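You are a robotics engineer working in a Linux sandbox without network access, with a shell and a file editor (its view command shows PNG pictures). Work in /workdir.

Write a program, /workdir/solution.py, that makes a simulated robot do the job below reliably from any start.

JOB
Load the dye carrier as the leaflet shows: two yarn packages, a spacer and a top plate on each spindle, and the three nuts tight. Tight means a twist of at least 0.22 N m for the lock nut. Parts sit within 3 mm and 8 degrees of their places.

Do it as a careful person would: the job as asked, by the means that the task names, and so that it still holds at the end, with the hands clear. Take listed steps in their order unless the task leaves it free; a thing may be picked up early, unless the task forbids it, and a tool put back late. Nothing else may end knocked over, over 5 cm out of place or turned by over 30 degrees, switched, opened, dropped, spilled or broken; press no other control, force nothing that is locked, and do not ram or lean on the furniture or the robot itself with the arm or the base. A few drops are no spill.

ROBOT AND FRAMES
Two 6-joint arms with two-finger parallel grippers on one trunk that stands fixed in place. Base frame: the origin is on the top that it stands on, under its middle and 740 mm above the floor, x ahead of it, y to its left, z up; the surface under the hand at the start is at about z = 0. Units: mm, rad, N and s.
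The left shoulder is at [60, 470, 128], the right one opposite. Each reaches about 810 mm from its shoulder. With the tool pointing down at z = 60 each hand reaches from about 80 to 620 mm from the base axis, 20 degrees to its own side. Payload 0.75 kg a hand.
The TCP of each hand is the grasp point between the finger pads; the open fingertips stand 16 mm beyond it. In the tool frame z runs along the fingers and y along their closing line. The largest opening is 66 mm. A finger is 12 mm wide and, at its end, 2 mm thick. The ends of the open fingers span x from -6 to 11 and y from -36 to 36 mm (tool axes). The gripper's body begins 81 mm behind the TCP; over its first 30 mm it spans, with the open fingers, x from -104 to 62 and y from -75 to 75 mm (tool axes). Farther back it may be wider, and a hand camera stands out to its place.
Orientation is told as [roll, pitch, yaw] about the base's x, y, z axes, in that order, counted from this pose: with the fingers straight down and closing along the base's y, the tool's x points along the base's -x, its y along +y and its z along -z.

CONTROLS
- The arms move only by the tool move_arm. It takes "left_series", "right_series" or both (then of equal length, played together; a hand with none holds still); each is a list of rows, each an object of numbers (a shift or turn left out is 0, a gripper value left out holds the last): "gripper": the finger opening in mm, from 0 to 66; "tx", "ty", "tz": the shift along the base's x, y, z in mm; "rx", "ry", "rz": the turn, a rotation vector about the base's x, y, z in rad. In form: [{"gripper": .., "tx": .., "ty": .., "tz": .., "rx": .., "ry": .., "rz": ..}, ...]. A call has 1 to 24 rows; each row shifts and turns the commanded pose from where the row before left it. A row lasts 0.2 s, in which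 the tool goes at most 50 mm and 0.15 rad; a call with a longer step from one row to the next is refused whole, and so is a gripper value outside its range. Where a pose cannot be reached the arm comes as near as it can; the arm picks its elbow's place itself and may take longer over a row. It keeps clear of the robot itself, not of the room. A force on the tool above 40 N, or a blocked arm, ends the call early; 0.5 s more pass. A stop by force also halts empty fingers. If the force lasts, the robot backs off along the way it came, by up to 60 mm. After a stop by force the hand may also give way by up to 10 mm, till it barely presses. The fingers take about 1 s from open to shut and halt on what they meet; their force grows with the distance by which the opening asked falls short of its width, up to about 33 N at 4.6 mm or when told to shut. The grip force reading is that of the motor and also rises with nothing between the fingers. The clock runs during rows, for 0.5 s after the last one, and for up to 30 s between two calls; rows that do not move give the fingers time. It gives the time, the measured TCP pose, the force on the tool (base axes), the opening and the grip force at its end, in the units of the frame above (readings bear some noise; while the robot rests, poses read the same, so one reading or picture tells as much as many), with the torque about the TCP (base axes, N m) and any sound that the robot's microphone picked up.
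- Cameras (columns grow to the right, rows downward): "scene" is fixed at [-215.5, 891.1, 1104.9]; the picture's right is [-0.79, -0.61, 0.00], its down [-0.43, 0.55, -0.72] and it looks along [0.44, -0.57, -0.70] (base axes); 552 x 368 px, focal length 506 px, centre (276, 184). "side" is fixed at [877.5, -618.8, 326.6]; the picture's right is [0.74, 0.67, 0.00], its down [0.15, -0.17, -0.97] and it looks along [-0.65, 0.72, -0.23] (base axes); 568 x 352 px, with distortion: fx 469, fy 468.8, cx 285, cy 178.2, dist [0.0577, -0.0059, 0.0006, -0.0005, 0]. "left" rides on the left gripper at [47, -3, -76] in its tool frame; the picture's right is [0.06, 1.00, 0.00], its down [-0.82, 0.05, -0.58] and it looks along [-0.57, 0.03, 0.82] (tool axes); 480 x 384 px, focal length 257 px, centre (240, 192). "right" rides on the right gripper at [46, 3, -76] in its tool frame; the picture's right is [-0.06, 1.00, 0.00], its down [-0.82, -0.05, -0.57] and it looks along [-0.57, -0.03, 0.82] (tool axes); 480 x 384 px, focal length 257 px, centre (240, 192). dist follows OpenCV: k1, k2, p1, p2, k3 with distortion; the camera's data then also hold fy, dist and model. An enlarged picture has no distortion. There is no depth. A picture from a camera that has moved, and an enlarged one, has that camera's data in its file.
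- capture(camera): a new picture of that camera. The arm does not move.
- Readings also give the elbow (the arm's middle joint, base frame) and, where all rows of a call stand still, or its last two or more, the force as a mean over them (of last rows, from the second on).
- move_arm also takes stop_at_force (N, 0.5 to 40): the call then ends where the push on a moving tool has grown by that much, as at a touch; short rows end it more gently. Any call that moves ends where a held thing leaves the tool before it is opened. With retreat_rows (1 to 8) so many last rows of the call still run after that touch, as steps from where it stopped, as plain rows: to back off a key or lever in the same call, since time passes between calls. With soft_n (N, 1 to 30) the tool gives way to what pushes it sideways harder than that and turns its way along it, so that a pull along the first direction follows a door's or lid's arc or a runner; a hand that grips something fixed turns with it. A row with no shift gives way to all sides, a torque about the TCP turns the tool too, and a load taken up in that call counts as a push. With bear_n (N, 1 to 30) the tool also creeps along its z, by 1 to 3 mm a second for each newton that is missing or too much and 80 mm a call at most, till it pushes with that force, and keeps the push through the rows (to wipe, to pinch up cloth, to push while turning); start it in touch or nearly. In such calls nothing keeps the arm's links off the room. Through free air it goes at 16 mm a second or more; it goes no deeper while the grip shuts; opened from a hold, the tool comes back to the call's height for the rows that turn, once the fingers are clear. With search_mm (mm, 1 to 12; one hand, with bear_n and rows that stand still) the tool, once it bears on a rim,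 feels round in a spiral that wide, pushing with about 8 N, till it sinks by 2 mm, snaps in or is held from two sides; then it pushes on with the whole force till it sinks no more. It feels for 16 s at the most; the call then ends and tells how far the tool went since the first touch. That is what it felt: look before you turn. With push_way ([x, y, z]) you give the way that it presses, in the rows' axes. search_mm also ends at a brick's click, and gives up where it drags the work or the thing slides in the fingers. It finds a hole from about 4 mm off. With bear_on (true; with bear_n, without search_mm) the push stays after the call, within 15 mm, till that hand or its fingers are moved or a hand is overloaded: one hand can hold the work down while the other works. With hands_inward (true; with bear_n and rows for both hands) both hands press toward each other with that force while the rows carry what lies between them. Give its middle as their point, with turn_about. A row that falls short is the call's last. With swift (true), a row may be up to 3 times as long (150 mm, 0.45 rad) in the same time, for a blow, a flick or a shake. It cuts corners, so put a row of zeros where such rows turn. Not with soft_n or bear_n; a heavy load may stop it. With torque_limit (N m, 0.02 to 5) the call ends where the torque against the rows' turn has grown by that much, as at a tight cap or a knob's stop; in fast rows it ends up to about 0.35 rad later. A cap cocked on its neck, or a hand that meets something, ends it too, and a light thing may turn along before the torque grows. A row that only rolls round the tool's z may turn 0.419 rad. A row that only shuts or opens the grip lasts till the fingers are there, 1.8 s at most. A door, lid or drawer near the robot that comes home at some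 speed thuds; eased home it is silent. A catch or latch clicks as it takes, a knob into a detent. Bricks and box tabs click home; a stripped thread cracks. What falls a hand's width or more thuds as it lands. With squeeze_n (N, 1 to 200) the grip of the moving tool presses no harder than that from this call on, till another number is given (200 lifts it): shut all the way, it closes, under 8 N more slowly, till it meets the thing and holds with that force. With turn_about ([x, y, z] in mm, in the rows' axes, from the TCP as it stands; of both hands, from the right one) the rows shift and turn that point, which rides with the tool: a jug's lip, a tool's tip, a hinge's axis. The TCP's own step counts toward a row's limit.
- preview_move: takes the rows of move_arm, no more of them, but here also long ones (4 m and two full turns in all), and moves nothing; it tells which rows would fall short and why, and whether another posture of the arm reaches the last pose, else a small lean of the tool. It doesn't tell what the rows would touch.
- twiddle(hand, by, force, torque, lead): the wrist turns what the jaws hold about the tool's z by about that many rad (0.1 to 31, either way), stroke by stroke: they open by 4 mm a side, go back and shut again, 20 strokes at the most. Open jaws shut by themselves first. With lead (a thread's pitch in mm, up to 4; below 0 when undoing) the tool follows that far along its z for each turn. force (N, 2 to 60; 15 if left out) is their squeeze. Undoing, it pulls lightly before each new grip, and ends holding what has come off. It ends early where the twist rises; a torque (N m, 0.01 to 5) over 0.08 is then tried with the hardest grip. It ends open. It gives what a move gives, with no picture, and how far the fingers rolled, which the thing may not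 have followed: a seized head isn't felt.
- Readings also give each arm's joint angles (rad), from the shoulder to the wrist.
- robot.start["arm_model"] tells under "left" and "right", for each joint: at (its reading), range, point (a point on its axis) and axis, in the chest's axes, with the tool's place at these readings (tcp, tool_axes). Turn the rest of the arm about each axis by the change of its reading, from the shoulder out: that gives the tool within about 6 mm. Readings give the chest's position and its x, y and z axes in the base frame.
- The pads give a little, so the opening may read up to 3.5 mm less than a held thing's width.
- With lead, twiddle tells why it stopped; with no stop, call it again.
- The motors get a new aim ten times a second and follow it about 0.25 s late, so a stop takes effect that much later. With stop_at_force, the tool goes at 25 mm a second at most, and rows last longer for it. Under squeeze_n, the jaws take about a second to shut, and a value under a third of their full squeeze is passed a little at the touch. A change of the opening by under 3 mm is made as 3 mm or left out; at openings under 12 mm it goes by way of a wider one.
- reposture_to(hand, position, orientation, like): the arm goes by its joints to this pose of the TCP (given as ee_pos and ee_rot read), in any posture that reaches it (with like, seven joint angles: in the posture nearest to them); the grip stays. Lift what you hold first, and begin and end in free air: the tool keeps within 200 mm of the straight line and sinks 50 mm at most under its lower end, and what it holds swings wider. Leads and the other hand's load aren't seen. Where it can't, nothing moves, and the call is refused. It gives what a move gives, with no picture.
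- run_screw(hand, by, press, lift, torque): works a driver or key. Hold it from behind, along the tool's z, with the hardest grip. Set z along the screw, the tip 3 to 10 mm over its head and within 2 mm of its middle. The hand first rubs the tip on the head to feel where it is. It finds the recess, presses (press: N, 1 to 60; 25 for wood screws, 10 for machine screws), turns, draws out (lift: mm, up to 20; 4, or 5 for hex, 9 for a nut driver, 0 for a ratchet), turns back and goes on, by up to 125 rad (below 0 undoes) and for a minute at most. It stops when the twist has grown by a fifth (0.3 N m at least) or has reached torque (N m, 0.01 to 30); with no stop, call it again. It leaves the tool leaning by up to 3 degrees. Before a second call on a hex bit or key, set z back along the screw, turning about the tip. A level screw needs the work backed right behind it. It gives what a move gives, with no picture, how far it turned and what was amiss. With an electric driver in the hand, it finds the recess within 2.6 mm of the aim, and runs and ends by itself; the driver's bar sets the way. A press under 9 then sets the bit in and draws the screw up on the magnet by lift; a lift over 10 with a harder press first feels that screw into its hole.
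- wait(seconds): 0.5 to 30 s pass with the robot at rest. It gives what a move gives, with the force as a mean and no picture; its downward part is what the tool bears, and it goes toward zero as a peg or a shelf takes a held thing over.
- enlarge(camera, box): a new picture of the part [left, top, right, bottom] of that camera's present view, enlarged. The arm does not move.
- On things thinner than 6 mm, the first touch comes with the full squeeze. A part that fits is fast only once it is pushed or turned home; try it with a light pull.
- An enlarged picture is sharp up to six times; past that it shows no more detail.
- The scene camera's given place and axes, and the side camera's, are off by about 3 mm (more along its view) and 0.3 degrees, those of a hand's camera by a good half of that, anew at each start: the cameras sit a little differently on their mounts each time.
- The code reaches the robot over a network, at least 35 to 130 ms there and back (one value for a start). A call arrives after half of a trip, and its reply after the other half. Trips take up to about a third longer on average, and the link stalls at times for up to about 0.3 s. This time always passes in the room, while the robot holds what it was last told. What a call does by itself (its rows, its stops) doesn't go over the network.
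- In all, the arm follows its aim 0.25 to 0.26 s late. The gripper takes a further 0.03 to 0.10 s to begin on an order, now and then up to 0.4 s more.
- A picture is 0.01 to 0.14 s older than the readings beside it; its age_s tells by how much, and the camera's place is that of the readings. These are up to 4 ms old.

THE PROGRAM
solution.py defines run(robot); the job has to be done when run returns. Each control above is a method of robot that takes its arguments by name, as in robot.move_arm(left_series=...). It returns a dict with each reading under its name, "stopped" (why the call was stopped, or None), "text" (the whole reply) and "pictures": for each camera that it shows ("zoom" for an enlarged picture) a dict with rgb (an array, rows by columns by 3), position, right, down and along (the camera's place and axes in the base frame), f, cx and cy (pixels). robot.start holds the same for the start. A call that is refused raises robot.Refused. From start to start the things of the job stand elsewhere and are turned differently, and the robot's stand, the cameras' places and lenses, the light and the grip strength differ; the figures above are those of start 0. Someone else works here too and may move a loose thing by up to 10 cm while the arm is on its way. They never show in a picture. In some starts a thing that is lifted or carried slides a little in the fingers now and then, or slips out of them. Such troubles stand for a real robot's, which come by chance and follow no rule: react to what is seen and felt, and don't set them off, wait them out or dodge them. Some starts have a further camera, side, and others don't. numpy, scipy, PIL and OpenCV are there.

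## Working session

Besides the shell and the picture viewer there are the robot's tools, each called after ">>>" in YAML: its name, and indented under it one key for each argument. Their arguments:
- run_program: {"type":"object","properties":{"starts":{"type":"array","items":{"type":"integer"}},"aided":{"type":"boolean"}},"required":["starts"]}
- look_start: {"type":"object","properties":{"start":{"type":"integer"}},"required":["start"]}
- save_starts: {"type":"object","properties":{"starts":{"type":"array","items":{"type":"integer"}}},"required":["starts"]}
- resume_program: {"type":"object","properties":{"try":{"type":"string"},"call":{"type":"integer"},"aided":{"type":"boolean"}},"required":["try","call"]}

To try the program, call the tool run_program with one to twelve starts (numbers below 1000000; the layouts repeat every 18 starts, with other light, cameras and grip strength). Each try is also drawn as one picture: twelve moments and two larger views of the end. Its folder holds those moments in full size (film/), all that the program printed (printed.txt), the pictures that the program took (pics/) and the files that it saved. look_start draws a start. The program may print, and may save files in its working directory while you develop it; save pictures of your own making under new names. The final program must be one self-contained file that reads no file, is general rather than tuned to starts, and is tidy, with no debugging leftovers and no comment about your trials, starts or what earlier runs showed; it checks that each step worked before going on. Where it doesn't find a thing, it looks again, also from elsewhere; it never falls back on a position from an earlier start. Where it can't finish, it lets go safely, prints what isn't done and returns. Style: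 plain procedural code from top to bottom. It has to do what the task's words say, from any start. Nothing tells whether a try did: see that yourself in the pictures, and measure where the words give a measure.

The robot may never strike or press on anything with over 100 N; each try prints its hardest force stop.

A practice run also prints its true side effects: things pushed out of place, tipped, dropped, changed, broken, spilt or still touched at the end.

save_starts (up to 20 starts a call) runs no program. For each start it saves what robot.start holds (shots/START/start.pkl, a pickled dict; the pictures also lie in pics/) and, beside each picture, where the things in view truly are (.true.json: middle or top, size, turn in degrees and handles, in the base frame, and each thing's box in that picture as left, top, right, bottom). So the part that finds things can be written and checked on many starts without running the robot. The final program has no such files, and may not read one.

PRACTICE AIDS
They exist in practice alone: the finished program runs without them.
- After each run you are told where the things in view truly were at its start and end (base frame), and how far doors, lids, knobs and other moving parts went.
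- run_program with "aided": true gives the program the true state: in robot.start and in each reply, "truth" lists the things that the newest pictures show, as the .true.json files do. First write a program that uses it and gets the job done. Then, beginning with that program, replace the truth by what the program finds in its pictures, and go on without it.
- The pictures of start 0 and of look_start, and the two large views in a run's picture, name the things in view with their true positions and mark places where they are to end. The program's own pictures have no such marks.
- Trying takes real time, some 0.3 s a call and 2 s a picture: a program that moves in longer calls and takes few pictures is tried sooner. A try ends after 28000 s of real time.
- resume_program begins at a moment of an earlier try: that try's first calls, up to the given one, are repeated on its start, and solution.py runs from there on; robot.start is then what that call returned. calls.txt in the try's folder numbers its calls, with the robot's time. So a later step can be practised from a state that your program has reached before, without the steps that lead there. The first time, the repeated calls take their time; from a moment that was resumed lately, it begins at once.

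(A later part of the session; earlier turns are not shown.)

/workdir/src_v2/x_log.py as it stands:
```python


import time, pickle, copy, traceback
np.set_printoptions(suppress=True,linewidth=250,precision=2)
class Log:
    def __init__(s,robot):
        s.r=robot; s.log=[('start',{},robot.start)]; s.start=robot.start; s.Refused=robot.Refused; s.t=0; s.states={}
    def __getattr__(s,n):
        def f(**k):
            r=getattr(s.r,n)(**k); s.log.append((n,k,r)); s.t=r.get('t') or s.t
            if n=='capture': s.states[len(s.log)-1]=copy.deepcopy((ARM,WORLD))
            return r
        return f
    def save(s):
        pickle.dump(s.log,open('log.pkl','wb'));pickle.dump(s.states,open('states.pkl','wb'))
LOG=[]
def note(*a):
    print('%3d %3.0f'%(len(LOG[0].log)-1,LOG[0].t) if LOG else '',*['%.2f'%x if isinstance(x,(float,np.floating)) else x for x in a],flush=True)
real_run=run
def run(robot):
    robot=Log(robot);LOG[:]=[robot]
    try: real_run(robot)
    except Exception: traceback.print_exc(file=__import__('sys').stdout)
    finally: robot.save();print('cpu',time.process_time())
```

```bash
cd /workdir && ls && wc -l src/*.py && cat build.sh && cat src/p0_head.py
```

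```text
a1.py
a2.py
a3.py
a4.py
a5.py
a6.py
build.sh
d_survey.py
devlib.py
dump.py
dv.py
geo.py
kin.py
m1.py
mkresume.py
mot0.py
mot1.py
pics
rd.py
reach.py
runs
shots
solution.py
src
src_v1
src_v2
start0
t_cal.py
t_cal2.py
t_cal3.py
t_cal4.py
t_cal5.py
t_cal6.py
t_car.py
t_first.py
t_hand.py
t_nut.py
t_plan.py
t_tilt.py
t_turn.py
t_zone.py
t_zone2.py
t_zone3.py
v
vis0.py
    28 src/p0_head.py
   300 src/p1_arm.py
   221 src/p2_plan.py
   396 src/p3_vision.py
   143 src/p4_measure.py
   239 src/p5_job.py
   179 src/p6_nuts.py
    24 src/p7_run.py
    58 src/x_aided.py
    27 src/x_log.py
    42 src/x_one.py
    22 src/x_probe.py
    10 src/x_state.py
    17 src/x_survey.py
     7 src/x_tight.py
    34 src/x_tight2.py
    35 src/x_zone.py
  1782 total
#!/bin/bash
# dev build: all parts + logging (+ extra files)
cd /workdir/src; cat p*.py "$@" x_log.py > ../solution.py; cd ..; python3 -c "import solution"
"""Load the dye carrier: cotton packages, spacers, polyester packages, top plates and lock nuts.

Lengths are in mm and angles in rad, in the base frame unless a name or comment says otherwise.
"""
import cv2
import numpy as np
from scipy.optimize import least_squares
from scipy.spatial.transform import Rotation

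UP = np.array([0.0, 0.0, 1.0])
HANDS = ('left', 'right')

# The parts in the leaflet's order. A part's place is the middle of its top face.
ORDER = ('cotton', 'spacer', 'polyester', 'plate', 'nut')
HEIGHT = {'cotton': 60, 'spacer': 10, 'polyester': 44, 'plate': 14, 'nut': 15}
RADIUS = {'cotton': 27, 'spacer': 23, 'polyester': 27, 'plate': 25, 'nut': 15}
GRIP_WIDTH = {'cotton': 52.3, 'spacer': 44.4, 'polyester': 52.3, 'plate': 22.8, 'nut': 28.5}
OPENING = {'cotton': 66, 'spacer': 56, 'polyester': 66, 'plate': 36, 'nut': 42}
SEATED_TOP = {'washer': 31, 'cotton': 91, 'spacer': 101, 'polyester': 145, 'plate': 159, 'nut': 184}
TRAY_FLOOR = 5
SPINDLE_TIP = 180
SPINDLE_CIRCLE = 58
CARRIER_RADIUS = 94

ARM = {}
WORLD = {}
```

```bash
cd /workdir && cat src/p1_arm.py
```

```text
# ---------------------------------------------------------------- kinematics
# Joint vectors hold waist, shoulder, elbow, forearm roll, wrist pitch and wrist roll, with signs
# chosen so that both arms share one model.

MOVING_JOINTS = [0, 1, 3, 4, 5, 6]
FINGERS_DOWN = np.diag([-1.0, 1.0, -1.0])
DEAD_BAND = np.array([3.0, 17.0, 9.0, 4.0, 4.0, 4.0]) * 1e-3
WAIST_LIMIT = 1.34


def norm(v):
    return float(np.linalg.norm(v))


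def unit(v):
    return np.asarray(v, float) / norm(v)


def turn(vector):
    return cv2.Rodrigues(np.asarray(vector, float))[0]


def turn_vector(matrix):
    return Rotation.from_matrix(matrix).as_rotvec()


def turn_onto(a, b):
    """The smallest rotation that takes the unit vector a to the unit vector b."""
    cross = np.cross(a, b)
    if norm(cross) < 1e-9:
        return np.eye(3) if a @ b > 0 else np.diag([1.0, -1.0, -1.0])
    return turn(unit(cross) * np.arctan2(norm(cross), a @ b))


def about_y(a):
    c, s = np.cos(a), np.sin(a)
    return np.array([[c, 0, s], [0, 1, 0], [-s, 0, c]])


def about_z(a):
    c, s = np.cos(a), np.sin(a)
    return np.array([[c, -s, 0], [s, c, 0], [0, 0, 1]])


def wrapped(a):
    return (a + np.pi) % (2 * np.pi) - np.pi


def set_up_arm(start, hand):
    model = start['arm_model'][hand]
    points = np.array(model['point']) + start['chest position']
    side = np.sign(model['axis'][0][2])
    signs = np.array([side, 1, 1, side, 1, side])
    limits = np.sort(np.array(model['range'])[MOVING_JOINTS] * signs[:, None], axis=1)
    limits[0] = -WAIST_LIMIT, WAIST_LIMIT
    upper = points[3] - points[1]
    ARM[hand] = arm = {
        'signs': signs,
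        'limits': limits,
        'shoulder': points[1],
        'upper': norm(upper),
        'lean': np.arccos(unit(upper)[2]) - model['at'][1],
        'fore': norm(points[5] - points[3]),
        'hand': norm(np.array(model['tcp']) + start['chest position'] - points[5]),
        'offsets': np.zeros(6),
        'mount': np.zeros(6),
        'backlash': 0.0,
        'slack': 0.0,
        'side': np.zeros(6),
        'lag': np.c_[[0, 0.012, 0.003, 0, 0, 0], [0, 6e-5, 1e-5, 0, 0, 0], DEAD_BAND],
        'lag_doubt': np.array([np.diag([0.008, gain, 0.3 * band]) ** 2 for gain, band in
                               zip([0, 5e-5, 4e-5, 1e-4, 1e-4, 0], DEAD_BAND)]),
        'opening': start[hand + '_gripper_width'],
        'held': None,
    }
    arm['joints'] = np.array(start[hand + '_joint angles'])[MOVING_JOINTS] * signs
    arm['command'] = arm['joints'].copy()


def forward(hand, q):
    """TCP, tool axes, elbow and wrist for the joint vector q."""
    arm = ARM[hand]
    waist = about_z(q[0])
    elbow = arm['shoulder'] + arm['upper'] * (waist @ about_y(q[1] + arm['lean']))[:, 2]
    fore = waist @ about_y(q[1] + q[2])
    wrist = elbow + arm['fore'] * fore[:, 2]
    axes = fore @ about_z(q[3]) @ about_y(q[4]) @ about_z(q[5])
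    return wrist + arm['hand'] * axes[:, 2], axes, elbow, wrist


def inverse(hand, tcp, axes, near=None):
    """The elbow-up joint vector for a tool pose, or None where the arm is too short."""
    arm = ARM[hand]
    reach = tcp - arm['hand'] * axes[:, 2] - arm['shoulder']
    a, b, d = arm['upper'], arm['fore'], norm(reach)
    if not abs(a - b) + 1 < d < a + b:
        return None
    waist = np.arctan2(reach[1], reach[0])
    upper = np.arctan2(norm(reach[:2]), reach[2]) - np.arccos((a * a + d * d - b * b) / (2 * a * d))
    fore = upper + np.arccos((d * d - a * a - b * b) / (2 * a * b))
    m = (about_z(waist) @ about_y(fore)).T @ axes
    q = np.array([waist, upper - arm['lean'], fore - upper + arm['lean'], np.arctan2(m[1, 2], m[0, 2]),
                  np.arccos(np.clip(m[2, 2], -1, 1)), np.arctan2(m[2, 1], -m[2, 0])])
    return q if near is None else near + wrapped(q - near)


def correction(hand):
    """What has to be added to the joint readings to give the true joint angles."""
    arm = ARM[hand]
    return arm['offsets'] - [arm['backlash'] * arm['slack'], 0, 0, 0, 0, 0]


def true_joints(hand):
    return ARM[hand]['joints'] + correction(hand)


def tool_pose(hand):
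    return forward(hand, true_joints(hand))[:2]


def limit_margin(hand, q):
    """How far the true joint vector q stays from the joints' stops."""
    reading = q - ARM[hand]['offsets']
    limits = ARM[hand]['limits']
    return min((reading - limits[:, 0]).min(), (limits[:, 1] - reading).min())


def elbow_bend(hand, q):
    return q[2] - ARM[hand]['lean'] - max(ARM[hand]['offsets'][2], 0)


# ---------------------------------------------------------------- motion
# The soft joints rest off their command by a sag, which grows with the lever of the arm's weight,
# and by a friction band. Both are learned from every move and added to the next command.

def lag_terms(hand, q, side):
    tcp, axes, elbow, wrist = forward(hand, q)
    outward = about_z(q[0])[:, 0]
    weight = wrist + 80 * axes[:, 2]
    fall = np.cross(weight - wrist, -UP)
    pitch_axis = axes @ about_z(-q[5])[:, 1]
    levers = [0, ((weight + elbow) / 2 - ARM[hand]['shoulder']) @ outward * 1.4 - 300,
              (weight - elbow) @ outward - 280, fall @ unit(wrist - elbow), fall @ pitch_axis, 0]
    return np.c_[np.ones(6), levers, -side]


def command_for(hand, q, side):
    arm = ARM[hand]
    aim = q - (lag_terms(hand, q, side) * arm['lag']).sum(axis=1)
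    return np.clip(aim, arm['limits'][:, 0] + 0.004, arm['limits'][:, 1] - 0.004)


def learn_lag(hand, travels):
    arm = ARM[hand]
    terms = lag_terms(hand, arm['joints'], arm['side'])
    for j, travel in enumerate(travels):
        doubt = arm['lag_doubt'][j]
        doubt += np.diag([0.0007 + 0.004 * min(abs(travel), 1), 0, 0.0002]) ** 2
        if travel * arm['side'][j] > 0.002:
            gain = doubt @ terms[j] / (terms[j] @ doubt @ terms[j] + 0.002 ** 2)
            surprise = arm['joints'][j] - arm['command'][j] - terms[j] @ arm['lag'][j]
            arm['lag'][j] += gain * np.clip(surprise, -0.025, 0.025)
            doubt -= np.outer(gain, terms[j] @ doubt)


def take_readings(reply):
    for hand, arm in ARM.items():
        q = np.array(reply[hand + '_joint angles'])[MOVING_JOINTS] * arm['signs']
        arm['slack'] = np.clip(arm['slack'] + (q[0] - arm['joints'][0]) / max(arm['backlash'], 1e-3), -1, 1)
        arm['joints'] = q
        arm['opening'] = reply[hand + '_gripper_width']
        arm['torque'] = np.array(reply[hand + '_ft_torque'])
        arm['force'] = np.array(reply[hand + '_ft_force'])
    return reply


def reading_for(hand, q):
    """The joint readings at which the arm will truly stand at q, coming from where it is."""
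    arm = ARM[hand]
    travel = q[0] - true_joints(hand)[0]
    slack = np.sign(travel) if abs(travel) > 0.001 else arm['slack']
    return q - arm['offsets'] + [arm['backlash'] * slack, 0, 0, 0, 0, 0]


def command_joints(robot, hand, command):
    tcp, axes = forward(hand, command)[:2]
    return take_readings(robot.reposture_to(
        hand=hand, position=tcp.tolist(),
        orientation=Rotation.from_matrix(axes @ FINGERS_DOWN).as_euler('xyz').tolist(),
        like=np.insert(command * ARM[hand]['signs'], 2, 0).tolist()))


def finish_move(robot, hand, reply, command, side):
    """Note the arm's new command and tell whether the move ran to its end.

    A move that is cut short leaves the command unknown, so the arm is then told to stay where it is.
    """
    arm = ARM[hand]
    arrived = not reply['stopped'] and 'out of reach' not in reply['text']
    arm['side'] = side * arrived
    arm['command'] = command if arrived else command_for(hand, arm['joints'], arm['side'])
    if not arrived:
        note('STOP', hand, reply['stopped'], [line for line in reply['text'].split('\n') if 'reach' in line])
        try:
            command_joints(robot, hand, arm['command'])
        except robot.Refused:
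            note('refused to stay')
            arm['command'] = arm['joints'].copy()
    return arrived


def rows_between(a, b):
    shift, spin = b[0] - a[0], turn_vector(b[1] @ a[1].T)
    count = int(max(norm(shift) / 49, norm(spin) / 0.147)) + 1
    return [dict(zip(('tx', 'ty', 'tz', 'rx', 'ry', 'rz'), (np.r_[shift, spin] / count).tolist()))
            for _ in range(count)]


def follow(robot, hand, path, free=True, opening=None, **options):
    """Move through a list of true joint vectors. `free` says that the hand touches nothing."""
    arm = ARM[hand]
    before = goal = arm['joints']
    command, side = arm['command'], arm['side']
    rows = [] if opening is None else [{'gripper': opening}]
    for q in path:
        reading = reading_for(hand, q)
        side = np.where(np.abs(reading - goal) > 0.0015 / len(path), np.sign(reading - goal), side)
        aim = command_for(hand, reading, side)
        rows += rows_between(forward(hand, command), forward(hand, aim))
        goal, command = reading, aim
    rows.append({})
    for first in range(0, len(rows), 24):
        reply = take_readings(robot.move_arm(**{hand + '_series': rows[first:first + 24]}, **options))
        if not finish_move(robot, hand, reply, command, side):
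            return False
    if free:
        learn_lag(hand, goal - before)
    return True


def joint_line(a, b, step):
    return list(np.linspace(a, b, int(np.abs(b - a).max() / step) + 2)[1:])


def swing(robot, hand, q):
    """Go quickly to the true joint vector q; shoulder and elbow rather end too high than too low."""
    arm = ARM[hand]
    goal = reading_for(hand, q)
    travel = np.where(np.abs(goal - arm['joints']) > 0.06, goal - arm['joints'], 0)
    side = np.where(travel, np.sign(travel), [0, -1, -1, 0, 0, 0])
    command = command_for(hand, goal, side)
    try:
        reply = command_joints(robot, hand, command)
    except robot.Refused:
        note('refused', hand, arm['joints'], command)
        return follow(robot, hand, joint_line(true_joints(hand), q, 0.09))
    if not finish_move(robot, hand, reply, command, side):
        return False
    learn_lag(hand, travel)
    return True


def glide(robot, hand, tcp, axes=None, step=30, free=True, opening=None):
    """Move the tool along a straight line, `step` mm a row, as far as the arm reaches."""
    origin, start_axes = tool_pose(hand)
    spin = np.zeros(3) if axes is None else turn_vector(axes @ start_axes.T)
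    count = int(max(norm(tcp - origin) / step, norm(spin) / 0.11)) + 1
    shares = np.arange(1, count + 1) / count
    if count > 1:
        shares = np.insert(shares, -1, 1 - 0.3 / count)
    path = [true_joints(hand)]
    for share in shares:
        q = inverse(hand, origin + share * (tcp - origin), turn(share * spin) @ start_axes, path[-1])
        if q is None or np.abs(q - path[-1]).max() > 0.8:
            break
        path.append(q)
    return follow(robot, hand, path[1:], free, opening) and len(path) > len(shares)


def creep(robot, hand, tcp, axes, sides=None):
    """Come down on a pose with each joint arriving from a set side, so that its friction repeats.

    Without `sides` they are those that the joints keep on the way further down. Gives the sides.
    """
    q = inverse(hand, tcp, axes, true_joints(hand))
    lower = inverse(hand, tcp - 10 * UP, axes, q)
    if q is None or lower is None:
        return sides
    if sides is None:
        sides = np.where(lower - q > [0, -0.002, 0, 0, 0, 0], 1, -1)
    run_up = sides * np.maximum(np.abs(lower - q), 0.01)
    path = joint_line(true_joints(hand), q - run_up, 0.05) + [q - share * run_up for share in (1, 0.55, 0.2, 0)]
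    if follow(robot, hand, path, free=False):
        ARM[hand]['lag'][:, 0] += np.clip(true_joints(hand) - q, -0.012, 0.012)
    note('  creep', (true_joints(hand) - q) * 1e3, tool_pose(hand)[0] - tcp)
    return sides


def set_fingers(robot, hand, opening):
    take_readings(robot.move_arm(**{hand + '_series': [{'gripper': opening}]}, squeeze_n=200))
```

```bash
cd /workdir && cat src/p2_plan.py
```

```text
# ---------------------------------------------------------------- clearance and choice of poses

LIFT = 85
BESIDE_PART = (80, 35)
BESIDE_SPINDLE = (32, 60)
HOVER = 9


def box_points(x, y, z):
    """Points on the faces of a box, at most 12 mm apart."""
    grid = np.stack(np.meshgrid(*[np.linspace(a, b, int(abs(b - a) / 12) + 2) for a, b in (x, y, z)]), -1)
    inside = np.zeros(grid.shape[:3], bool)
    inside[1:-1, 1:-1, 1:-1] = True
    return grid[~inside]


HAND_BODY = np.vstack([
    box_points((-25, 25), (-76, 76), (-98, -72)),
    box_points((-28, 28), (-32, 32), (-235, -98)),
    box_points((-105, -55), (-25, 25), (-145, -83)),
    box_points((-55, 62), (-22, 22), (-111, -81)),
    box_points((25, 62), (-18, 18), (-95, -62)),
])


def finger_points(opening):
    points = []
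    for z in np.linspace(16, -62, 9):
        share = min((16 - z) / 61, 1)
        for x in np.linspace(-6 - 18 * share, 6 + 24 * share, 5):
            for y in opening / 2 + np.linspace(0, 2 + 30 * share, 3):
                points += [(x, y, z), (x, -y, z)]
    return np.array(points)


def obstacles(without=None):
    """Everything the hand has to keep off, as upright cylinders (x, y, radius, top)."""
    found = [(0, 0, 35, 900), (0, 0, 65, 70)] + WORLD['clutter']
    found += [(*arm['shoulder'][:2], radius, top) for arm in ARM.values() for radius, top in ((105, 20), (70, 170))]
    for part in WORLD['loose']:
        if part is not without:
            half = HEIGHT[part['kind']] / 2
            middle, lean = part['top'] - half * part['axis'], norm(part['axis'][:2])
            radius = RADIUS[part['kind']]
            found.append((*middle[:2], radius + half * lean, middle[2] + half * abs(part['axis'][2]) + radius * lean))
    if WORLD['spindles'] is not None:
        found.append((*WORLD['spindles'].mean(axis=0), CARRIER_RADIUS, SEATED_TOP['washer']))
        for place, stack in zip(WORLD['spindles'], WORLD['stacks']):
            found.append((*place, 7, SPINDLE_TIP))
            found += [(*place, RADIUS[kind], top) for kind, top in stack.items()]
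    return np.array(found, float)


def gap(points, cylinders):
    """The least gap between the points and the cylinders, 99 at the most."""
    low, high = points.min(axis=0), points.max(axis=0)
    apart = np.maximum(low[:2] - cylinders[:, :2], cylinders[:, :2] - high[:2]).max(axis=1) - cylinders[:, 2]
    near = cylinders[np.maximum(apart, low[2] - cylinders[:, 3]) < 99]
    sideways = np.hypot(points[:, :1] - near[:, 0], points[:, 1:2] - near[:, 1]) - near[:, 2]
    return np.maximum(sideways, points[:, 2:] - near[:, 3]).min(initial=99)


def clearance(hand, q, cylinders, fingers):
    """The least gap between the hand and its surroundings; a tray's rim counts as being everywhere."""
    tcp, axes, elbow, wrist = forward(hand, q)
    body, tips = HAND_BODY @ axes.T + tcp, fingers @ axes.T + tcp
    forearm = np.linspace(wrist, elbow, 12)
    return min(gap(body, cylinders), gap(tips, cylinders) + 2, gap(forearm, cylinders) - 35, body[:, 2].min() - 14)


def planned_grip(kind, tilt):
    """A part's top and axis in the tool frame, for a tool that leans so that its camera is over the bore."""
    if kind in ('cotton', 'polyester'):
        along, depth = max(47 / np.tan(tilt) - 76, -8), 12
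    else:
        along, depth = 11, {'spacer': 0.5, 'plate': 0.5, 'nut': 3}[kind]
    axis = np.array([np.sin(tilt), 0, -np.cos(tilt)])
    return {'kind': kind, 'top': np.array([0, 0, along]) + depth * axis, 'axis': axis}


def pose_holding(grip, top, heading, axis=UP):
    """The tool pose that has the gripped part's top and axis there, the fingers pointing along `heading`."""
    upright = turn_onto(grip['axis'], UP)
    axes = turn_onto(UP, axis) @ about_z(heading - np.arctan2(upright[1, 2], upright[0, 2])) @ upright
    return top - axes @ grip['top'], axes


def pose_over_part(grip, part, heading, height, back=0):
    top = part['top'] + height * part['axis'] - back * about_z(heading)[:, 0]
    return pose_holding(grip, top, heading, part['axis'])


def pose_over_spindle(grip, index, heading, height, back=0):
    top = np.r_[WORLD['spindles'][index], SPINDLE_TIP + height + HEIGHT[grip['kind']]]
    return pose_holding(grip, top - back * about_z(heading)[:, 0], heading)


def posture_cost(hand, q):
    """Zero for an easy posture, rising near full stretch, a straight wrist, a joint's stop or the arm's foot."""
    if q is None or limit_margin(hand, q) < 0.05 or elbow_bend(hand, q) < 0.25 or q[4] < 0.2 or abs(q[3]) > 2:
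        return np.inf
    tcp, _, _, wrist = forward(hand, q)
    line = np.linspace(tcp, wrist, 6) - ARM[hand]['shoulder']
    from_foot = np.hypot(np.hypot(*line[:, :2].T), np.maximum(line[:, 2] + 20, 0)).min()
    return (40 * max(0.65 - elbow_bend(hand, q), 0) + 25 * max(0.6 - q[4], 0)
            + 60 * max(0.15 - limit_margin(hand, q), 0) + 2 * max(155 - from_foot, 0))


def shunning(heading, shunned):
    """A cost for having the fingers close along the same line as in an attempt that failed."""
    return sum(40 * np.cos(heading - other) ** 12 for other in shunned)


def plan_release(hand, grip, index, shunned=()):
    """The best way to bring a part down on a spindle: (cost, heading, height of its top at release)."""
    kind, place = grip['kind'], WORLD['spindles'][index]
    outward = np.arctan2(*(place - ARM[hand]['shoulder'][:2])[::-1])
    cylinders, fingers = obstacles(), finger_points(OPENING[kind])
    own = np.hypot(*(cylinders[:, :2] - place).T) < 1
    cylinders = cylinders[~own | (cylinders[:, 2] < 10)]
    best = (np.inf, None, None)
    for swerve in np.radians([10, 14, 20, 28, 36, 44, 52, 60, 70, 80]):
        for heading in (outward + swerve, outward - swerve):
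            way = [inverse(hand, *pose_over_spindle(grip, index, heading, *offset))
                   for offset in ((HOVER + 8,), BESIDE_SPINDLE)]
            cost = max(posture_cost(hand, q) for q in way)
            if cost == np.inf or np.ptp(way, axis=0)[5] > 1:
                continue
            cost += 4 * swerve + shunning(heading, shunned)
            for height in np.arange(SEATED_TOP[kind], SPINDLE_TIP + HEIGHT[kind] - 8, 5):
                if cost + 0.25 * (height - SEATED_TOP[kind]) >= best[0]:
                    break
                q = inverse(hand, *pose_holding(grip, np.r_[place, height], heading))
                if posture_cost(hand, q) < np.inf and clearance(hand, q, cylinders, fingers) > 7:
                    best = (cost + 0.25 * (height - SEATED_TOP[kind]), heading, height)
    return best


def plan_grasp(hand, grip, part, wrist_roll):
    """The best heading to grip a part from: (cost, heading)."""
    cylinders, fingers = obstacles(part), finger_points(OPENING[part['kind']])
    best = (np.inf, None)
    for heading in np.radians(np.arange(0, 360, 7.5)):
        way = [inverse(hand, *pose_over_part(grip, part, heading, *offset)) for offset in ((0,), (LIFT,), BESIDE_PART)]
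        cost = max(posture_cost(hand, q) for q in way)
        if cost == np.inf or np.ptp(way, axis=0)[5] > 1:
            continue
        q = way[0]
        cost += 1.2 * abs(q[5] - wrist_roll) + 2 * abs(q[3]) + shunning(heading, part.get('shunned', ()))
        tcp, axes, _, wrist = forward(hand, q)
        cost += 0.3 * max(wrist[0] - max(part['top'][0], 380), 0)
        cost += 3 * max(5 - gap(fingers @ axes.T + tcp, WORLD['rims']), 0)
        if cost < best[0]:
            room = min(clearance(hand, q, cylinders, fingers) for q in way)
            cost += 2 * max(12 - room, 0) if room > 3 else np.inf
            best = min(best, (cost, heading), key=lambda choice: choice[0])
    return best


def plan_transfer(kind, index):
    """The cheapest way to take a loose part to a spindle: (cost, hand, part, grip, heading of the grasp)."""
    best = (np.inf, None, None, None, None)
    for hand in HANDS:
        side = np.sign(ARM[hand]['shoulder'][1])
        for tilt in (30, 33, 36, 39, 42):
            grip = planned_grip(kind, np.radians(tilt))
            cost, heading, height = plan_release(hand, grip, index)
            cost += 0.7 * (tilt - 30)
            for part in WORLD['loose']:
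                across = 10 * (side * part['top'][1] < 0)
                if part['kind'] == kind and cost + across < best[0]:
                    q = inverse(hand, *pose_holding(grip, np.r_[WORLD['spindles'][index], height], heading))
                    extra, grasp = plan_grasp(hand, grip, part, q[5])
                    if cost + across + extra < best[0]:
                        best = (cost + across + extra, hand, part, grip, grasp)
    return best


def path_risk(hand, a, b):
    """How much the joints' straight way from a to b grazes things, given that the arm may sag."""
    arm = ARM[hand]
    cylinders, points = obstacles() + (0, 0, 0, 16), finger_points(arm['opening'])
    if arm['held']:
        kind, top, axis = (arm['held'][key] for key in ('kind', 'top', 'axis'))
        rim = np.vstack([circle(top - depth * axis, axis, share * RADIUS[kind], 16)
                         for depth in (0, HEIGHT[kind] / 2, HEIGHT[kind]) for share in (0.3, 0.65, 1)])
        points = np.vstack([points, rim])
    return sum(max(12 - clearance(hand, q, cylinders, points), 0) ** 2 for q in joint_line(a, b, 0.04))


def circle(centre, axis, radius, count):
    angles = np.arange(count) * 2 * np.pi / count
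    return centre + radius * np.c_[np.cos(angles), np.sin(angles), 0 * angles] @ turn_onto(UP, axis).T


def raised(hand, q, height):
    """The pose q with its TCP at least that high, drawn toward the shoulder if the arm is too short."""
    tcp, axes = forward(hand, q)[:2]
    inward = unit(np.r_[ARM[hand]['shoulder'][:2] - tcp[:2], 0])
    for back in range(0, 200, 10):
        high = inverse(hand, np.r_[tcp[:2], max(tcp[2], height)] + back * inward, axes, q)
        if high is not None and elbow_bend(hand, high) > 0.3:
            limits = ARM[hand]['limits'] + ARM[hand]['offsets'][:, None]
            return np.clip(high, limits[:, 0] + 0.04, limits[:, 1] - 0.04)
    return q


def travel(robot, hand, goal):
    """Go to the true joint vector `goal`, over raised way points where the direct way is not clear."""
    start = true_joints(hand)
    routes = [[goal]]
    for height in (170, 240, 280, 320):
        first, last = raised(hand, start, height), raised(hand, goal, height)
        routes += [[first, goal], [last, goal], [first, last, goal]]
    best = (np.inf, None)
    for route in sorted(routes, key=len):
        if best[0] > 10 * len(route):
            risk = 10 * len(route) + sum(path_risk(hand, a, b) for a, b in zip([start] + route, route))
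            best = min(best, (risk, route), key=lambda choice: choice[0])
    if best[0] > 30: note('travel', hand, len(best[1]), best[0])
    return all(swing(robot, hand, q) for q in best[1])
```

```bash
cd /workdir && cat src/p3_vision.py
```

```text
# ---------------------------------------------------------------- pictures

BLURS = (8.0, 4.0, 2.0, 1.0)


def make_view(hand, picture):
    """A hand camera's picture with the arm's state, the pixels free of the fingers and its edges."""
    arm = ARM[hand]
    tcp, axes = forward(hand, arm['joints'])[:2]
    given = Rotation.from_matrix(np.c_[picture['right'], picture['down'], picture['along']]).as_matrix()
    view = {'hand': hand, 'joints': arm['joints'].copy(), 'slack': arm['slack'], 'jitter': np.zeros(6),
            'mount': (axes.T @ (picture['position'] - tcp), axes.T @ given),
            'rgb': np.asarray(picture['rgb'], np.float32), 'f': picture['f'],
            'centre': np.array([picture['cx'], picture['cy']]) - 0.5}
    view['free'] = np.ones(view['rgb'].shape[:2], np.float32)
    fingers = (finger_points(arm['opening']) - view['mount'][0]) @ view['mount'][1]
    for points in (fingers[0::2], fingers[1::2]):
        points = points[points[:, 2] > 8]
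        pixels = view['centre'] + view['f'] * points[:, :2] / points[:, 2:]
        cv2.fillConvexPoly(view['free'], cv2.convexHull(pixels.astype(np.int32)), 0)
    view['edges'] = edge_fields(view['rgb'], view['free'])
    place_camera(view)
    return view


def place_camera(view):
    """Set the camera's true place and axes from the arm's present calibration."""
    arm = ARM[view['hand']]
    q = view['joints'] + view['jitter'] + arm['offsets'] - [arm['backlash'] * view['slack'], 0, 0, 0, 0, 0]
    tcp, axes = view['tool'] = forward(view['hand'], q)[:2]
    view['eye'] = tcp + axes @ (view['mount'][0] + arm['mount'][:3])
    view['axes'] = axes @ view['mount'][1] @ turn(arm['mount'][3:])


def project(view, points):
    local = (points - view['eye']) @ view['axes']
    return view['centre'] + view['f'] * local[..., :2] / np.maximum(local[..., 2:], 1e-3)


def point_at_height(view, pixel, height):
    ray = view['axes'] @ np.r_[(pixel - view['centre']) / view['f'], 1]
    return view['eye'] + ray * (height - view['eye'][2]) / ray[2]


def sample(image, pixels):
    pixels = np.clip(pixels, -9, 9000).astype(np.float32)
    return cv2.remap(image, pixels if pixels.ndim == 3 else pixels[None], None, cv2.INTER_LINEAR)


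def edge_fields(rgb, free):
    """Thinned colour edges as vectors of their doubled angle, blurred from coarse to fine."""
    smooth = cv2.GaussianBlur(rgb, (0, 0), 0.8)
    dx, dy = (cv2.Scharr(smooth, -1, *way) / 32 for way in ((1, 0), (0, 1)))
    cos, sin = (dx * dx - dy * dy).mean(axis=2), 2 * (dx * dy).mean(axis=2)
    power = np.hypot(cos, sin) + 1e-6
    angle = np.arctan2(sin, cos) / 2
    pixels = np.dstack(np.indices(power.shape)[::-1])
    across = np.dstack([np.cos(angle), np.sin(angle)])
    ridge = (power >= sample(power, pixels + across)) & (power > sample(power, pixels - across))
    strength = np.sqrt(power)
    weight = ridge * free * strength / (strength + 2 + 3 * np.median(strength))
    field = np.dstack([cos, sin]) * (weight / power)[..., None]
    return {blur: cv2.GaussianBlur(field, (0, 0), blur) * np.float32(2.5 * blur) for blur in BLURS}


# ---------------------------------------------------------------- fitting shapes to edges
# A shape is a list of upright tubes (x, y, bore, radius, low, high) and of circles (x, y, z, radius).

PROFILE = {
    'cotton': [(12.5, 0.3, 4), (24, 4, 56), (27, 7, 53)],
    'polyester': [(12.5, 0.3, 4), (24, 4, 40), (27, 7, 37)],
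    'spacer': [(23, 0.5, 9.5)],
    'plate': [(11.85, 0.3, 11), (25, 11, 12.5)],
    'nut': [(14.35, 0.5, 10)],
}
BORE = {'cotton': 6.5, 'polyester': 6.5, 'spacer': 6.5, 'plate': 6.5, 'nut': 5.4}
CHAMFER = {'cotton': 1.2, 'polyester': 1.2, 'spacer': 1.0, 'plate': 0.5, 'nut': 0.85}
RIM = ([(0, 0, -1, CARRIER_RADIUS, 4, 24)], [])
WASHER = ([(0, 0, -1, 14, -3, 0), (0, 0, -1, 6, 0, 20)], [(0, 0, -7, 26)])
TIP = ([(0, 0, -1, 5, -23, -1)], [(0, 0, 0, 4)])


def part_shape(kind, x=0, y=0, z=0):
    bore, chamfer = BORE[kind], CHAMFER[kind]
    tubes = [(x, y, bore, radius, z - low, z - high) for radius, high, low in PROFILE[kind]]
    return tubes, [(x, y, z, bore + chamfer), (x, y, z - chamfer, bore), (x, y, z + chamfer - HEIGHT[kind], bore)]


def spindle_offsets(yaw):
    return circle(np.zeros(3), UP, SPINDLE_CIRCLE, 3) @ about_z(yaw).T


def joined(shapes):
    return [tube for shape in shapes for tube in shape[0]], [ring for shape in shapes for ring in shape[1]]


def spindle_shape(stack, x=0, y=0):
    bare = ([(x, y, -1, 14, 28, 31), (x, y, -1, 6, 31, 157), (x, y, -1, 5, 157, SPINDLE_TIP - 1)],
            [(x, y, 24, 26), (x, y, SPINDLE_TIP, 4)])
    return joined([bare] + [part_shape(kind, x, y, top) for kind, top in stack.items()])


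def carrier_shape():
    return joined([RIM] + [spindle_shape(stack, x, y) for (x, y, _), stack in zip(spindle_offsets(0), WORLD['stacks'])])


def unhidden(points, eye, tubes):
    """Which points can be seen from the eye past all the tubes."""
    seen = np.ones(len(points), bool)
    rays = eye - points
    for x, y, bore, radius, low, high in tubes:
        shares = np.clip(np.sort((np.array([low, high]) - points[:, 2:]) / (rays[:, 2:] + 1e-9), axis=1), 0, 1)
        start = points[:, :2] - (x, y)
        nearest = -(start * rays[:, :2]).sum(axis=1) / ((rays[:, :2] ** 2).sum(axis=1) + 1e-9)
        apart = [np.hypot(*(start + share[:, None] * rays[:, :2]).T)
                 for share in (np.clip(nearest, *shares.T), *shares.T)]
        seen &= ~((shares[:, 1] > shares[:, 0] + 1e-4) & (apart[0] < radius - 0.02)
                  & (np.maximum(*apart[1:]) > bore + 0.02))
    return seen


def outline(shape, eye):
    """Points and directions of the shape's edges that can be seen from the eye, in the shape's frame."""
    tubes, circles = shape
    points, ways = [], []
    for x, y, z, radius in circles + [(x, y, z, radius) for x, y, _, radius, *ends in tubes for z in ends]:
        rim = circle(np.zeros(3), UP, 1, int(10 * np.sqrt(radius)))
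        points.append((x, y, z) + radius * rim)
        ways.append(np.cross(UP, rim))
    for x, y, _, radius, low, high in tubes:
        away, count = norm(eye[:2] - (x, y)), int((high - low) / 4)
        if away > radius and count:
            for side in (-1, 1):
                angle = np.arctan2(eye[1] - y, eye[0] - x) + side * np.arccos(radius / away)
                foot = (x, y, 0) + radius * about_z(angle)[:, 0]
                points.append(foot + np.linspace(low, high, count + 2)[1:-1, None] * UP)
                ways.append(np.tile(UP, (count, 1)))
    points, ways = np.vstack(points), np.vstack(ways)
    seen = unhidden(points, eye, tubes)
    return points[seen], ways[seen]


def edge_match(views, shape, place, frame, steps, blur):
    """The summed edge strength along the shape for each step (shift, turn), its points in sight and in all."""
    total, in_sight, count = np.zeros(len(steps)), 0, 0
    turns = Rotation.from_rotvec(steps[:, 3:]).as_matrix() @ frame
    middle = steps.mean(axis=0)
    for view in views:
        points, ways = outline(shape, (view['eye'] - place - middle[:3]) @ turn(middle[3:]) @ frame)
        to_camera = (turns.transpose(0, 2, 1) @ view['axes']).astype(np.float32)
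        local = points.astype(np.float32) @ to_camera + ((place + steps[:, None, :3] - view['eye']) @ view['axes'])
        flat = local[..., :2] / np.maximum(local[..., 2:], 1)
        pixels = view['centre'] + view['f'] * flat
        way = ways @ to_camera.mean(axis=0)
        way = way[:, :2] - flat.mean(axis=0) * way[:, 2:]
        angle = 2 * np.arctan2(way[:, 1], way[:, 0])
        field = sample(view['edges'][blur], pixels)
        total -= field[..., 0] @ np.cos(angle) + field[..., 1] @ np.sin(angle)
        in_sight += sample(view['free'], pixels.mean(axis=0)).sum()
        count += len(points)
    return total, in_sight, count


def fit_shape(views, shape, place, frame, spread, count=240):
    """Search about a pose, `spread` wide in each of its six numbers, for the best match with the edges.

    Gives the place, the frame, the mean edge strength of the points in sight and their share of all.
    """
    spread = np.asarray(spread, float)
    reach = max(norm(spread[:2]) * view['f'] / norm(place - view['eye']) for view in views)
    random = np.random.default_rng(0)
    mean, root = np.zeros(6), np.eye(6)
    for blur in [blur for blur in BLURS if blur < max(reach / 2, 2.1)]:
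        for _ in range(4):
            draws = random.standard_normal((count // 2, 6)) @ root.T
            draws = mean + np.vstack([draws, -draws])
            score = edge_match(views, shape, place, frame, draws * spread, blur)[0]
            best = draws[np.argsort(0.3 * (draws ** 2).sum(axis=1) - score)[:count // 10]]
            root = np.linalg.cholesky((best - mean).T @ (best - mean) / len(best) + 0.05 * root @ root.T)
            mean = best.mean(axis=0)
    step = mean * spread
    score, in_sight, points = edge_match(views, shape, place, frame, step[None], BLURS[-1])
    return place + step[:3], turn(step[3:]) @ frame, score[0] / max(in_sight, 1), in_sight / max(points, 1)


def fit_part(views, kind, top, axis=UP, shift=3.0, rise=3.0, lean=0.12, count=240):
    spread = [shift, shift, rise, lean, lean, 0]
    top, frame, quality, in_sight = fit_shape(views, part_shape(kind), top, turn_onto(UP, axis), spread, count)
    return {'kind': kind, 'top': top, 'axis': frame[:, 2], 'quality': quality, 'in_sight': in_sight}


# ---------------------------------------------------------------- finding parts by colour

def ramp(value, low, high):
    return np.clip((value - low) / (high - low), 0, 1)


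def colour_rings(view, kind):
    """What a part looks like from above, as (likeness of each pixel, inner radius, outer radius)."""
    red, green, blue = view['rgb'].transpose(2, 0, 1) / 255
    light = view['rgb'].max(axis=2) / 255
    is_red = ramp((red - np.maximum(green, blue)) / (light + 0.08), 0.2, 0.35)
    is_blue = ramp((blue - np.maximum(red, green)) / (light + 0.08), 0.15, 0.3)
    is_pale = ramp(red, 0.3, 0.45) * (1 - is_blue)
    if kind == 'cotton':
        return [(is_red, 7, 12), (is_pale * (1 - is_red), 15, 23)]
    if kind == 'polyester':
        return [(is_blue, 7, 12), (is_pale, 15, 23)]
    if kind == 'spacer':
        is_dark = (1 - ramp(light, 0.42, 0.55)) * (1 - is_blue) * (1 - ramp(green - red, 0.05, 0.1))
        return [(is_dark, 9, 21), (np.maximum(is_blue, ramp(light, 0.35, 0.5)), 26, 31)]
    is_hole = np.maximum(is_blue, ramp(cv2.dilate(light, np.ones((15, 15))) - light, 0.08, 0.2))
    is_gold = ramp((np.minimum(red, 1.25 * green) - blue) / (light + 0.08), 0.3, 0.45)
    if kind == 'plate':
        is_metal = is_pale * (1 - is_red) * (1 - is_gold)
        return [(is_metal, 8, 11), (is_metal, 12, 19), (is_hole, 0, 4)]
    is_gold = np.maximum(is_gold, ramp(green, 0.95, 0.99))
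    return [(is_gold, 7, 13), (1 - is_gold, 18, 22)]


def colour_candidates(view, kind):
    """Places in the work area where the colours fit a part that stands on a tray or on the table."""
    cell = 1.5
    grid = np.stack(np.broadcast_arrays(np.arange(20, 600, cell)[:, None], np.arange(-560, 560, cell),
                                        HEIGHT[kind] + TRAY_FLOOR - 1), axis=-1)
    pixels = project(view, grid)
    free, likeness = sample(view['free'], pixels), 1
    for image, inner, outer in colour_rings(view, kind):
        half = int(outer / cell) + 1
        radii = cell * np.hypot(*np.mgrid[-half:half + 1, -half:half + 1])
        ring = ((radii >= inner) & (radii <= outer)).astype(np.float32)
        ring /= ring.sum()
        likeness *= (cv2.filter2D(sample(image, pixels) * free, -1, ring)
                     / np.maximum(cv2.filter2D(free, -1, ring), 0.7))
    likeness = cv2.GaussianBlur(likeness, (0, 0), 1)
    found = []
    while likeness.max() > 0.62 and len(found) < 12:
        i, j = np.unravel_index(likeness.argmax(), likeness.shape)
        found.append(grid[i, j])
        cv2.circle(likeness, (int(j), int(i)), 16, 0, -1)
    return found


def sight_parts(view):
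    """The loose parts in a picture, as sightings (view, kind, pixel of the top's middle)."""
    fits = [fit_part([view], kind, top, shift=2, rise=6, count=120)
            for kind in ORDER if missing(kind) for top in colour_candidates(view, kind)]
    return [(view, part['kind'], project(view, part['top']))
            for part in fits if part['quality'] > 0.38 and part['in_sight'] > 0.6]


def missing(kind):
    return sum(kind not in stack for stack in WORLD['stacks'])


def find_carrier(views, yaws):
    """Search the work area for the carrier's rim, then among `yaws` for its turn: (middle, yaw, quality)."""
    spindle = spindle_shape(min(WORLD['stacks'], key=len))
    steps = np.array([(x, y, 0, 0, 0, 0) for x in range(-220, 221, 4) for y in range(-180, 181, 4)], float)
    around = np.array([320.0, 20.0, 0.0])
    score = edge_match(views, RIM, around, np.eye(3), steps, 2.0)[0]
    fits = []
    for _ in range(2):
        step = steps[score.argmax()]
        score[np.abs(steps - step).max(axis=1) < 20] = -np.inf
        feet = np.pad(np.vstack([spindle_offsets(yaw) for yaw in yaws]), ((0, 0), (0, 3)))
        match = edge_match(views, spindle, around + step[:3], np.eye(3), feet, 2.0)[0].reshape(-1, 3).sum(axis=1)
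        fits.append(fit_carrier(views, around + step[:3], yaws[match.argmax()]))
    return max(fits, key=lambda fit: fit[2])


def fit_carrier(views, middle, yaw, shift=3.0):
    middle, frame, quality, in_sight = fit_shape(views, carrier_shape(), middle, about_z(yaw),
                                                 [shift, shift, 0, 0, 0, shift / 70], 120)
    return middle, yaw + turn_vector(frame @ about_z(-yaw))[2], quality * min(in_sight * len(views) / 0.15, 1)


# ---------------------------------------------------------------- calibration
# The joints' true zeros, the waist's backlash and the cameras' mounts are found from the way the
# same things lie in pictures taken from different postures.

CALIBRATION_SPREAD = np.r_[[0.04] * 6, [2.0] * 3, [0.004] * 3, 0.005]


def apply_calibration(numbers, views):
    for arm, own in zip(ARM.values(), numbers[:26].reshape(2, 13) * CALIBRATION_SPREAD):
        arm['offsets'], arm['mount'], arm['backlash'] = own[:6], own[6:12], own[12]
    for view in views:
        place_camera(view)


def softened(errors):
    """Residuals whose squares grow only with the logarithm, so that a false match does little harm."""
    size = (errors ** 2).sum(axis=-1, keepdims=True) / 6 + 1e-12
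    return (errors * np.sqrt(np.log1p(size) / size)).ravel()


def sighted_place(sighting):
    view, kind, pixel = sighting
    return point_at_height(view, pixel, HEIGHT[kind] + TRAY_FLOOR)


def matching_pairs(first, second):
    """Pairs of sightings of the same parts in two pictures, by the shift that matches the most."""
    pairs = [(a, b) for a in first for b in second if a[1] == b[1]]
    shifts = np.array([sighted_place(a) - sighted_place(b) for a, b in pairs]).reshape(-1, 3)
    groups = [np.linalg.norm(shifts - shift, axis=1) < 14 for shift in shifts]
    worth = [group.sum() - (norm(shift) / 45) ** 2 for group, shift in zip(groups, shifts)]
    if not pairs or max(worth) < 1.5:
        return []
    return [pair for pair, agrees in zip(pairs, groups[np.argmax(worth)]) if agrees]


def clusters(sightings):
    """Sightings grouped by part, the best attested first."""
    groups = []
    for sighting in sightings:
        for group in groups:
            if group[0][1] == sighting[1] and norm(sighted_place(group[0]) - sighted_place(sighting)) < 20:
                group.append(sighting)
                break
        else:
            groups.append([sighting])
    return sorted(groups, key=len, reverse=True)


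def align_views(views, seen):
    """A first calibration that makes the pictures agree on where the parts stand."""
    pairs = [pair for i, first in enumerate(seen) for second in seen[:i] for pair in matching_pairs(first, second)]
    sightings = {id(sighting): sighting for pair in pairs for sighting in pair}

    def residuals(numbers, scale):
        apply_calibration(numbers, views)
        places = {key: sighted_place(sighting) for key, sighting in sightings.items()}
        return np.r_[numbers, softened(np.array([places[id(a)] - places[id(b)] for a, b in pairs]) / scale)]

    numbers = np.zeros(26)
    for scale in (15, 4):
        numbers = least_squares(residuals, numbers, args=(scale,), max_nfev=8).x
    apply_calibration(numbers, views)
    return numbers


def carrier_marks(middle, yaw):
    """The middles of the three washers, then the three spindle tips."""
    return np.vstack([middle + spindle_offsets(yaw) + height * UP for height in (SEATED_TOP['washer'], SPINDLE_TIP)])


def sight_carrier_marks(view, middle, yaw):
    found = []
    for index, mark in enumerate(carrier_marks(middle, yaw)):
        if sample(view['free'], project(view, mark[None])).min() == 1:
            shape = WASHER if index < 3 else TIP
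            place, _, quality, in_sight = fit_shape([view], shape, mark, np.eye(3), [2, 2, 0, 0, 0, 0], 80)
            if quality > 0.3 and in_sight > 0.7:
                found.append((view, index, project(view, place)))
    return found


def adjust_bundle(numbers, views, groups, carrier, marks):
    """Fit the calibration, the parts' places and the carrier's to all sightings together."""
    heights = np.array([HEIGHT[group[0][1]] + TRAY_FLOOR for group in groups])
    rows = [(view, 6 + index, pixel) for index, group in enumerate(groups) for view, _, pixel in group] + marks
    per_view = [(view, [row[1] for row in rows if row[0] is view],
                 np.array([row[2] for row in rows if row[0] is view]).reshape(-1, 2)) for view in views]

    def residuals(unknown, scale):
        apply_calibration(unknown, views)
        tops = unknown[29:].reshape(-1, 3)
        places = np.vstack([carrier_marks(np.r_[unknown[26:28], 0], unknown[28]), tops])
        errors = np.vstack([project(view, places[indices]) - pixels for view, indices, pixels in per_view])
        return np.r_[unknown[:26], softened(errors / scale), softened((tops[:, 2:] - heights[:, None]) / (2 * scale))]

    tops = [np.median([sighted_place(sighting) for sighting in group], axis=0) for group in groups]
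    unknown = np.r_[numbers, carrier[0][:2], carrier[1], np.ravel(tops)]
    for scale in (1.5, 0.3):
        unknown = least_squares(residuals, unknown, args=(scale,), max_nfev=12).x
    apply_calibration(unknown, views)
    return unknown[:26], (np.r_[unknown[26:28], 0], unknown[28])


def calibrate(views, seen):
    """Calibrate both arms on the survey's pictures. Gives the carrier's middle and yaw, or None."""
    if sum(map(len, seen)) < 20:
        return None
    numbers, carrier, marks = align_views(views, seen), (np.zeros(3), 0), []
    for stage in range(3):
        groups = [group for group in clusters(sum(seen, [])) if len(group) > 1]
        if stage == 1:
            carrier = find_carrier(views, np.radians(np.arange(0, 120, 2)))
            if carrier[2] < 0.2:
                return None
        if stage:
            marks = [mark for view in views for mark in sight_carrier_marks(view, *carrier[:2])]
        numbers, carrier = adjust_bundle(numbers, views, groups, carrier, marks)
    return carrier
```

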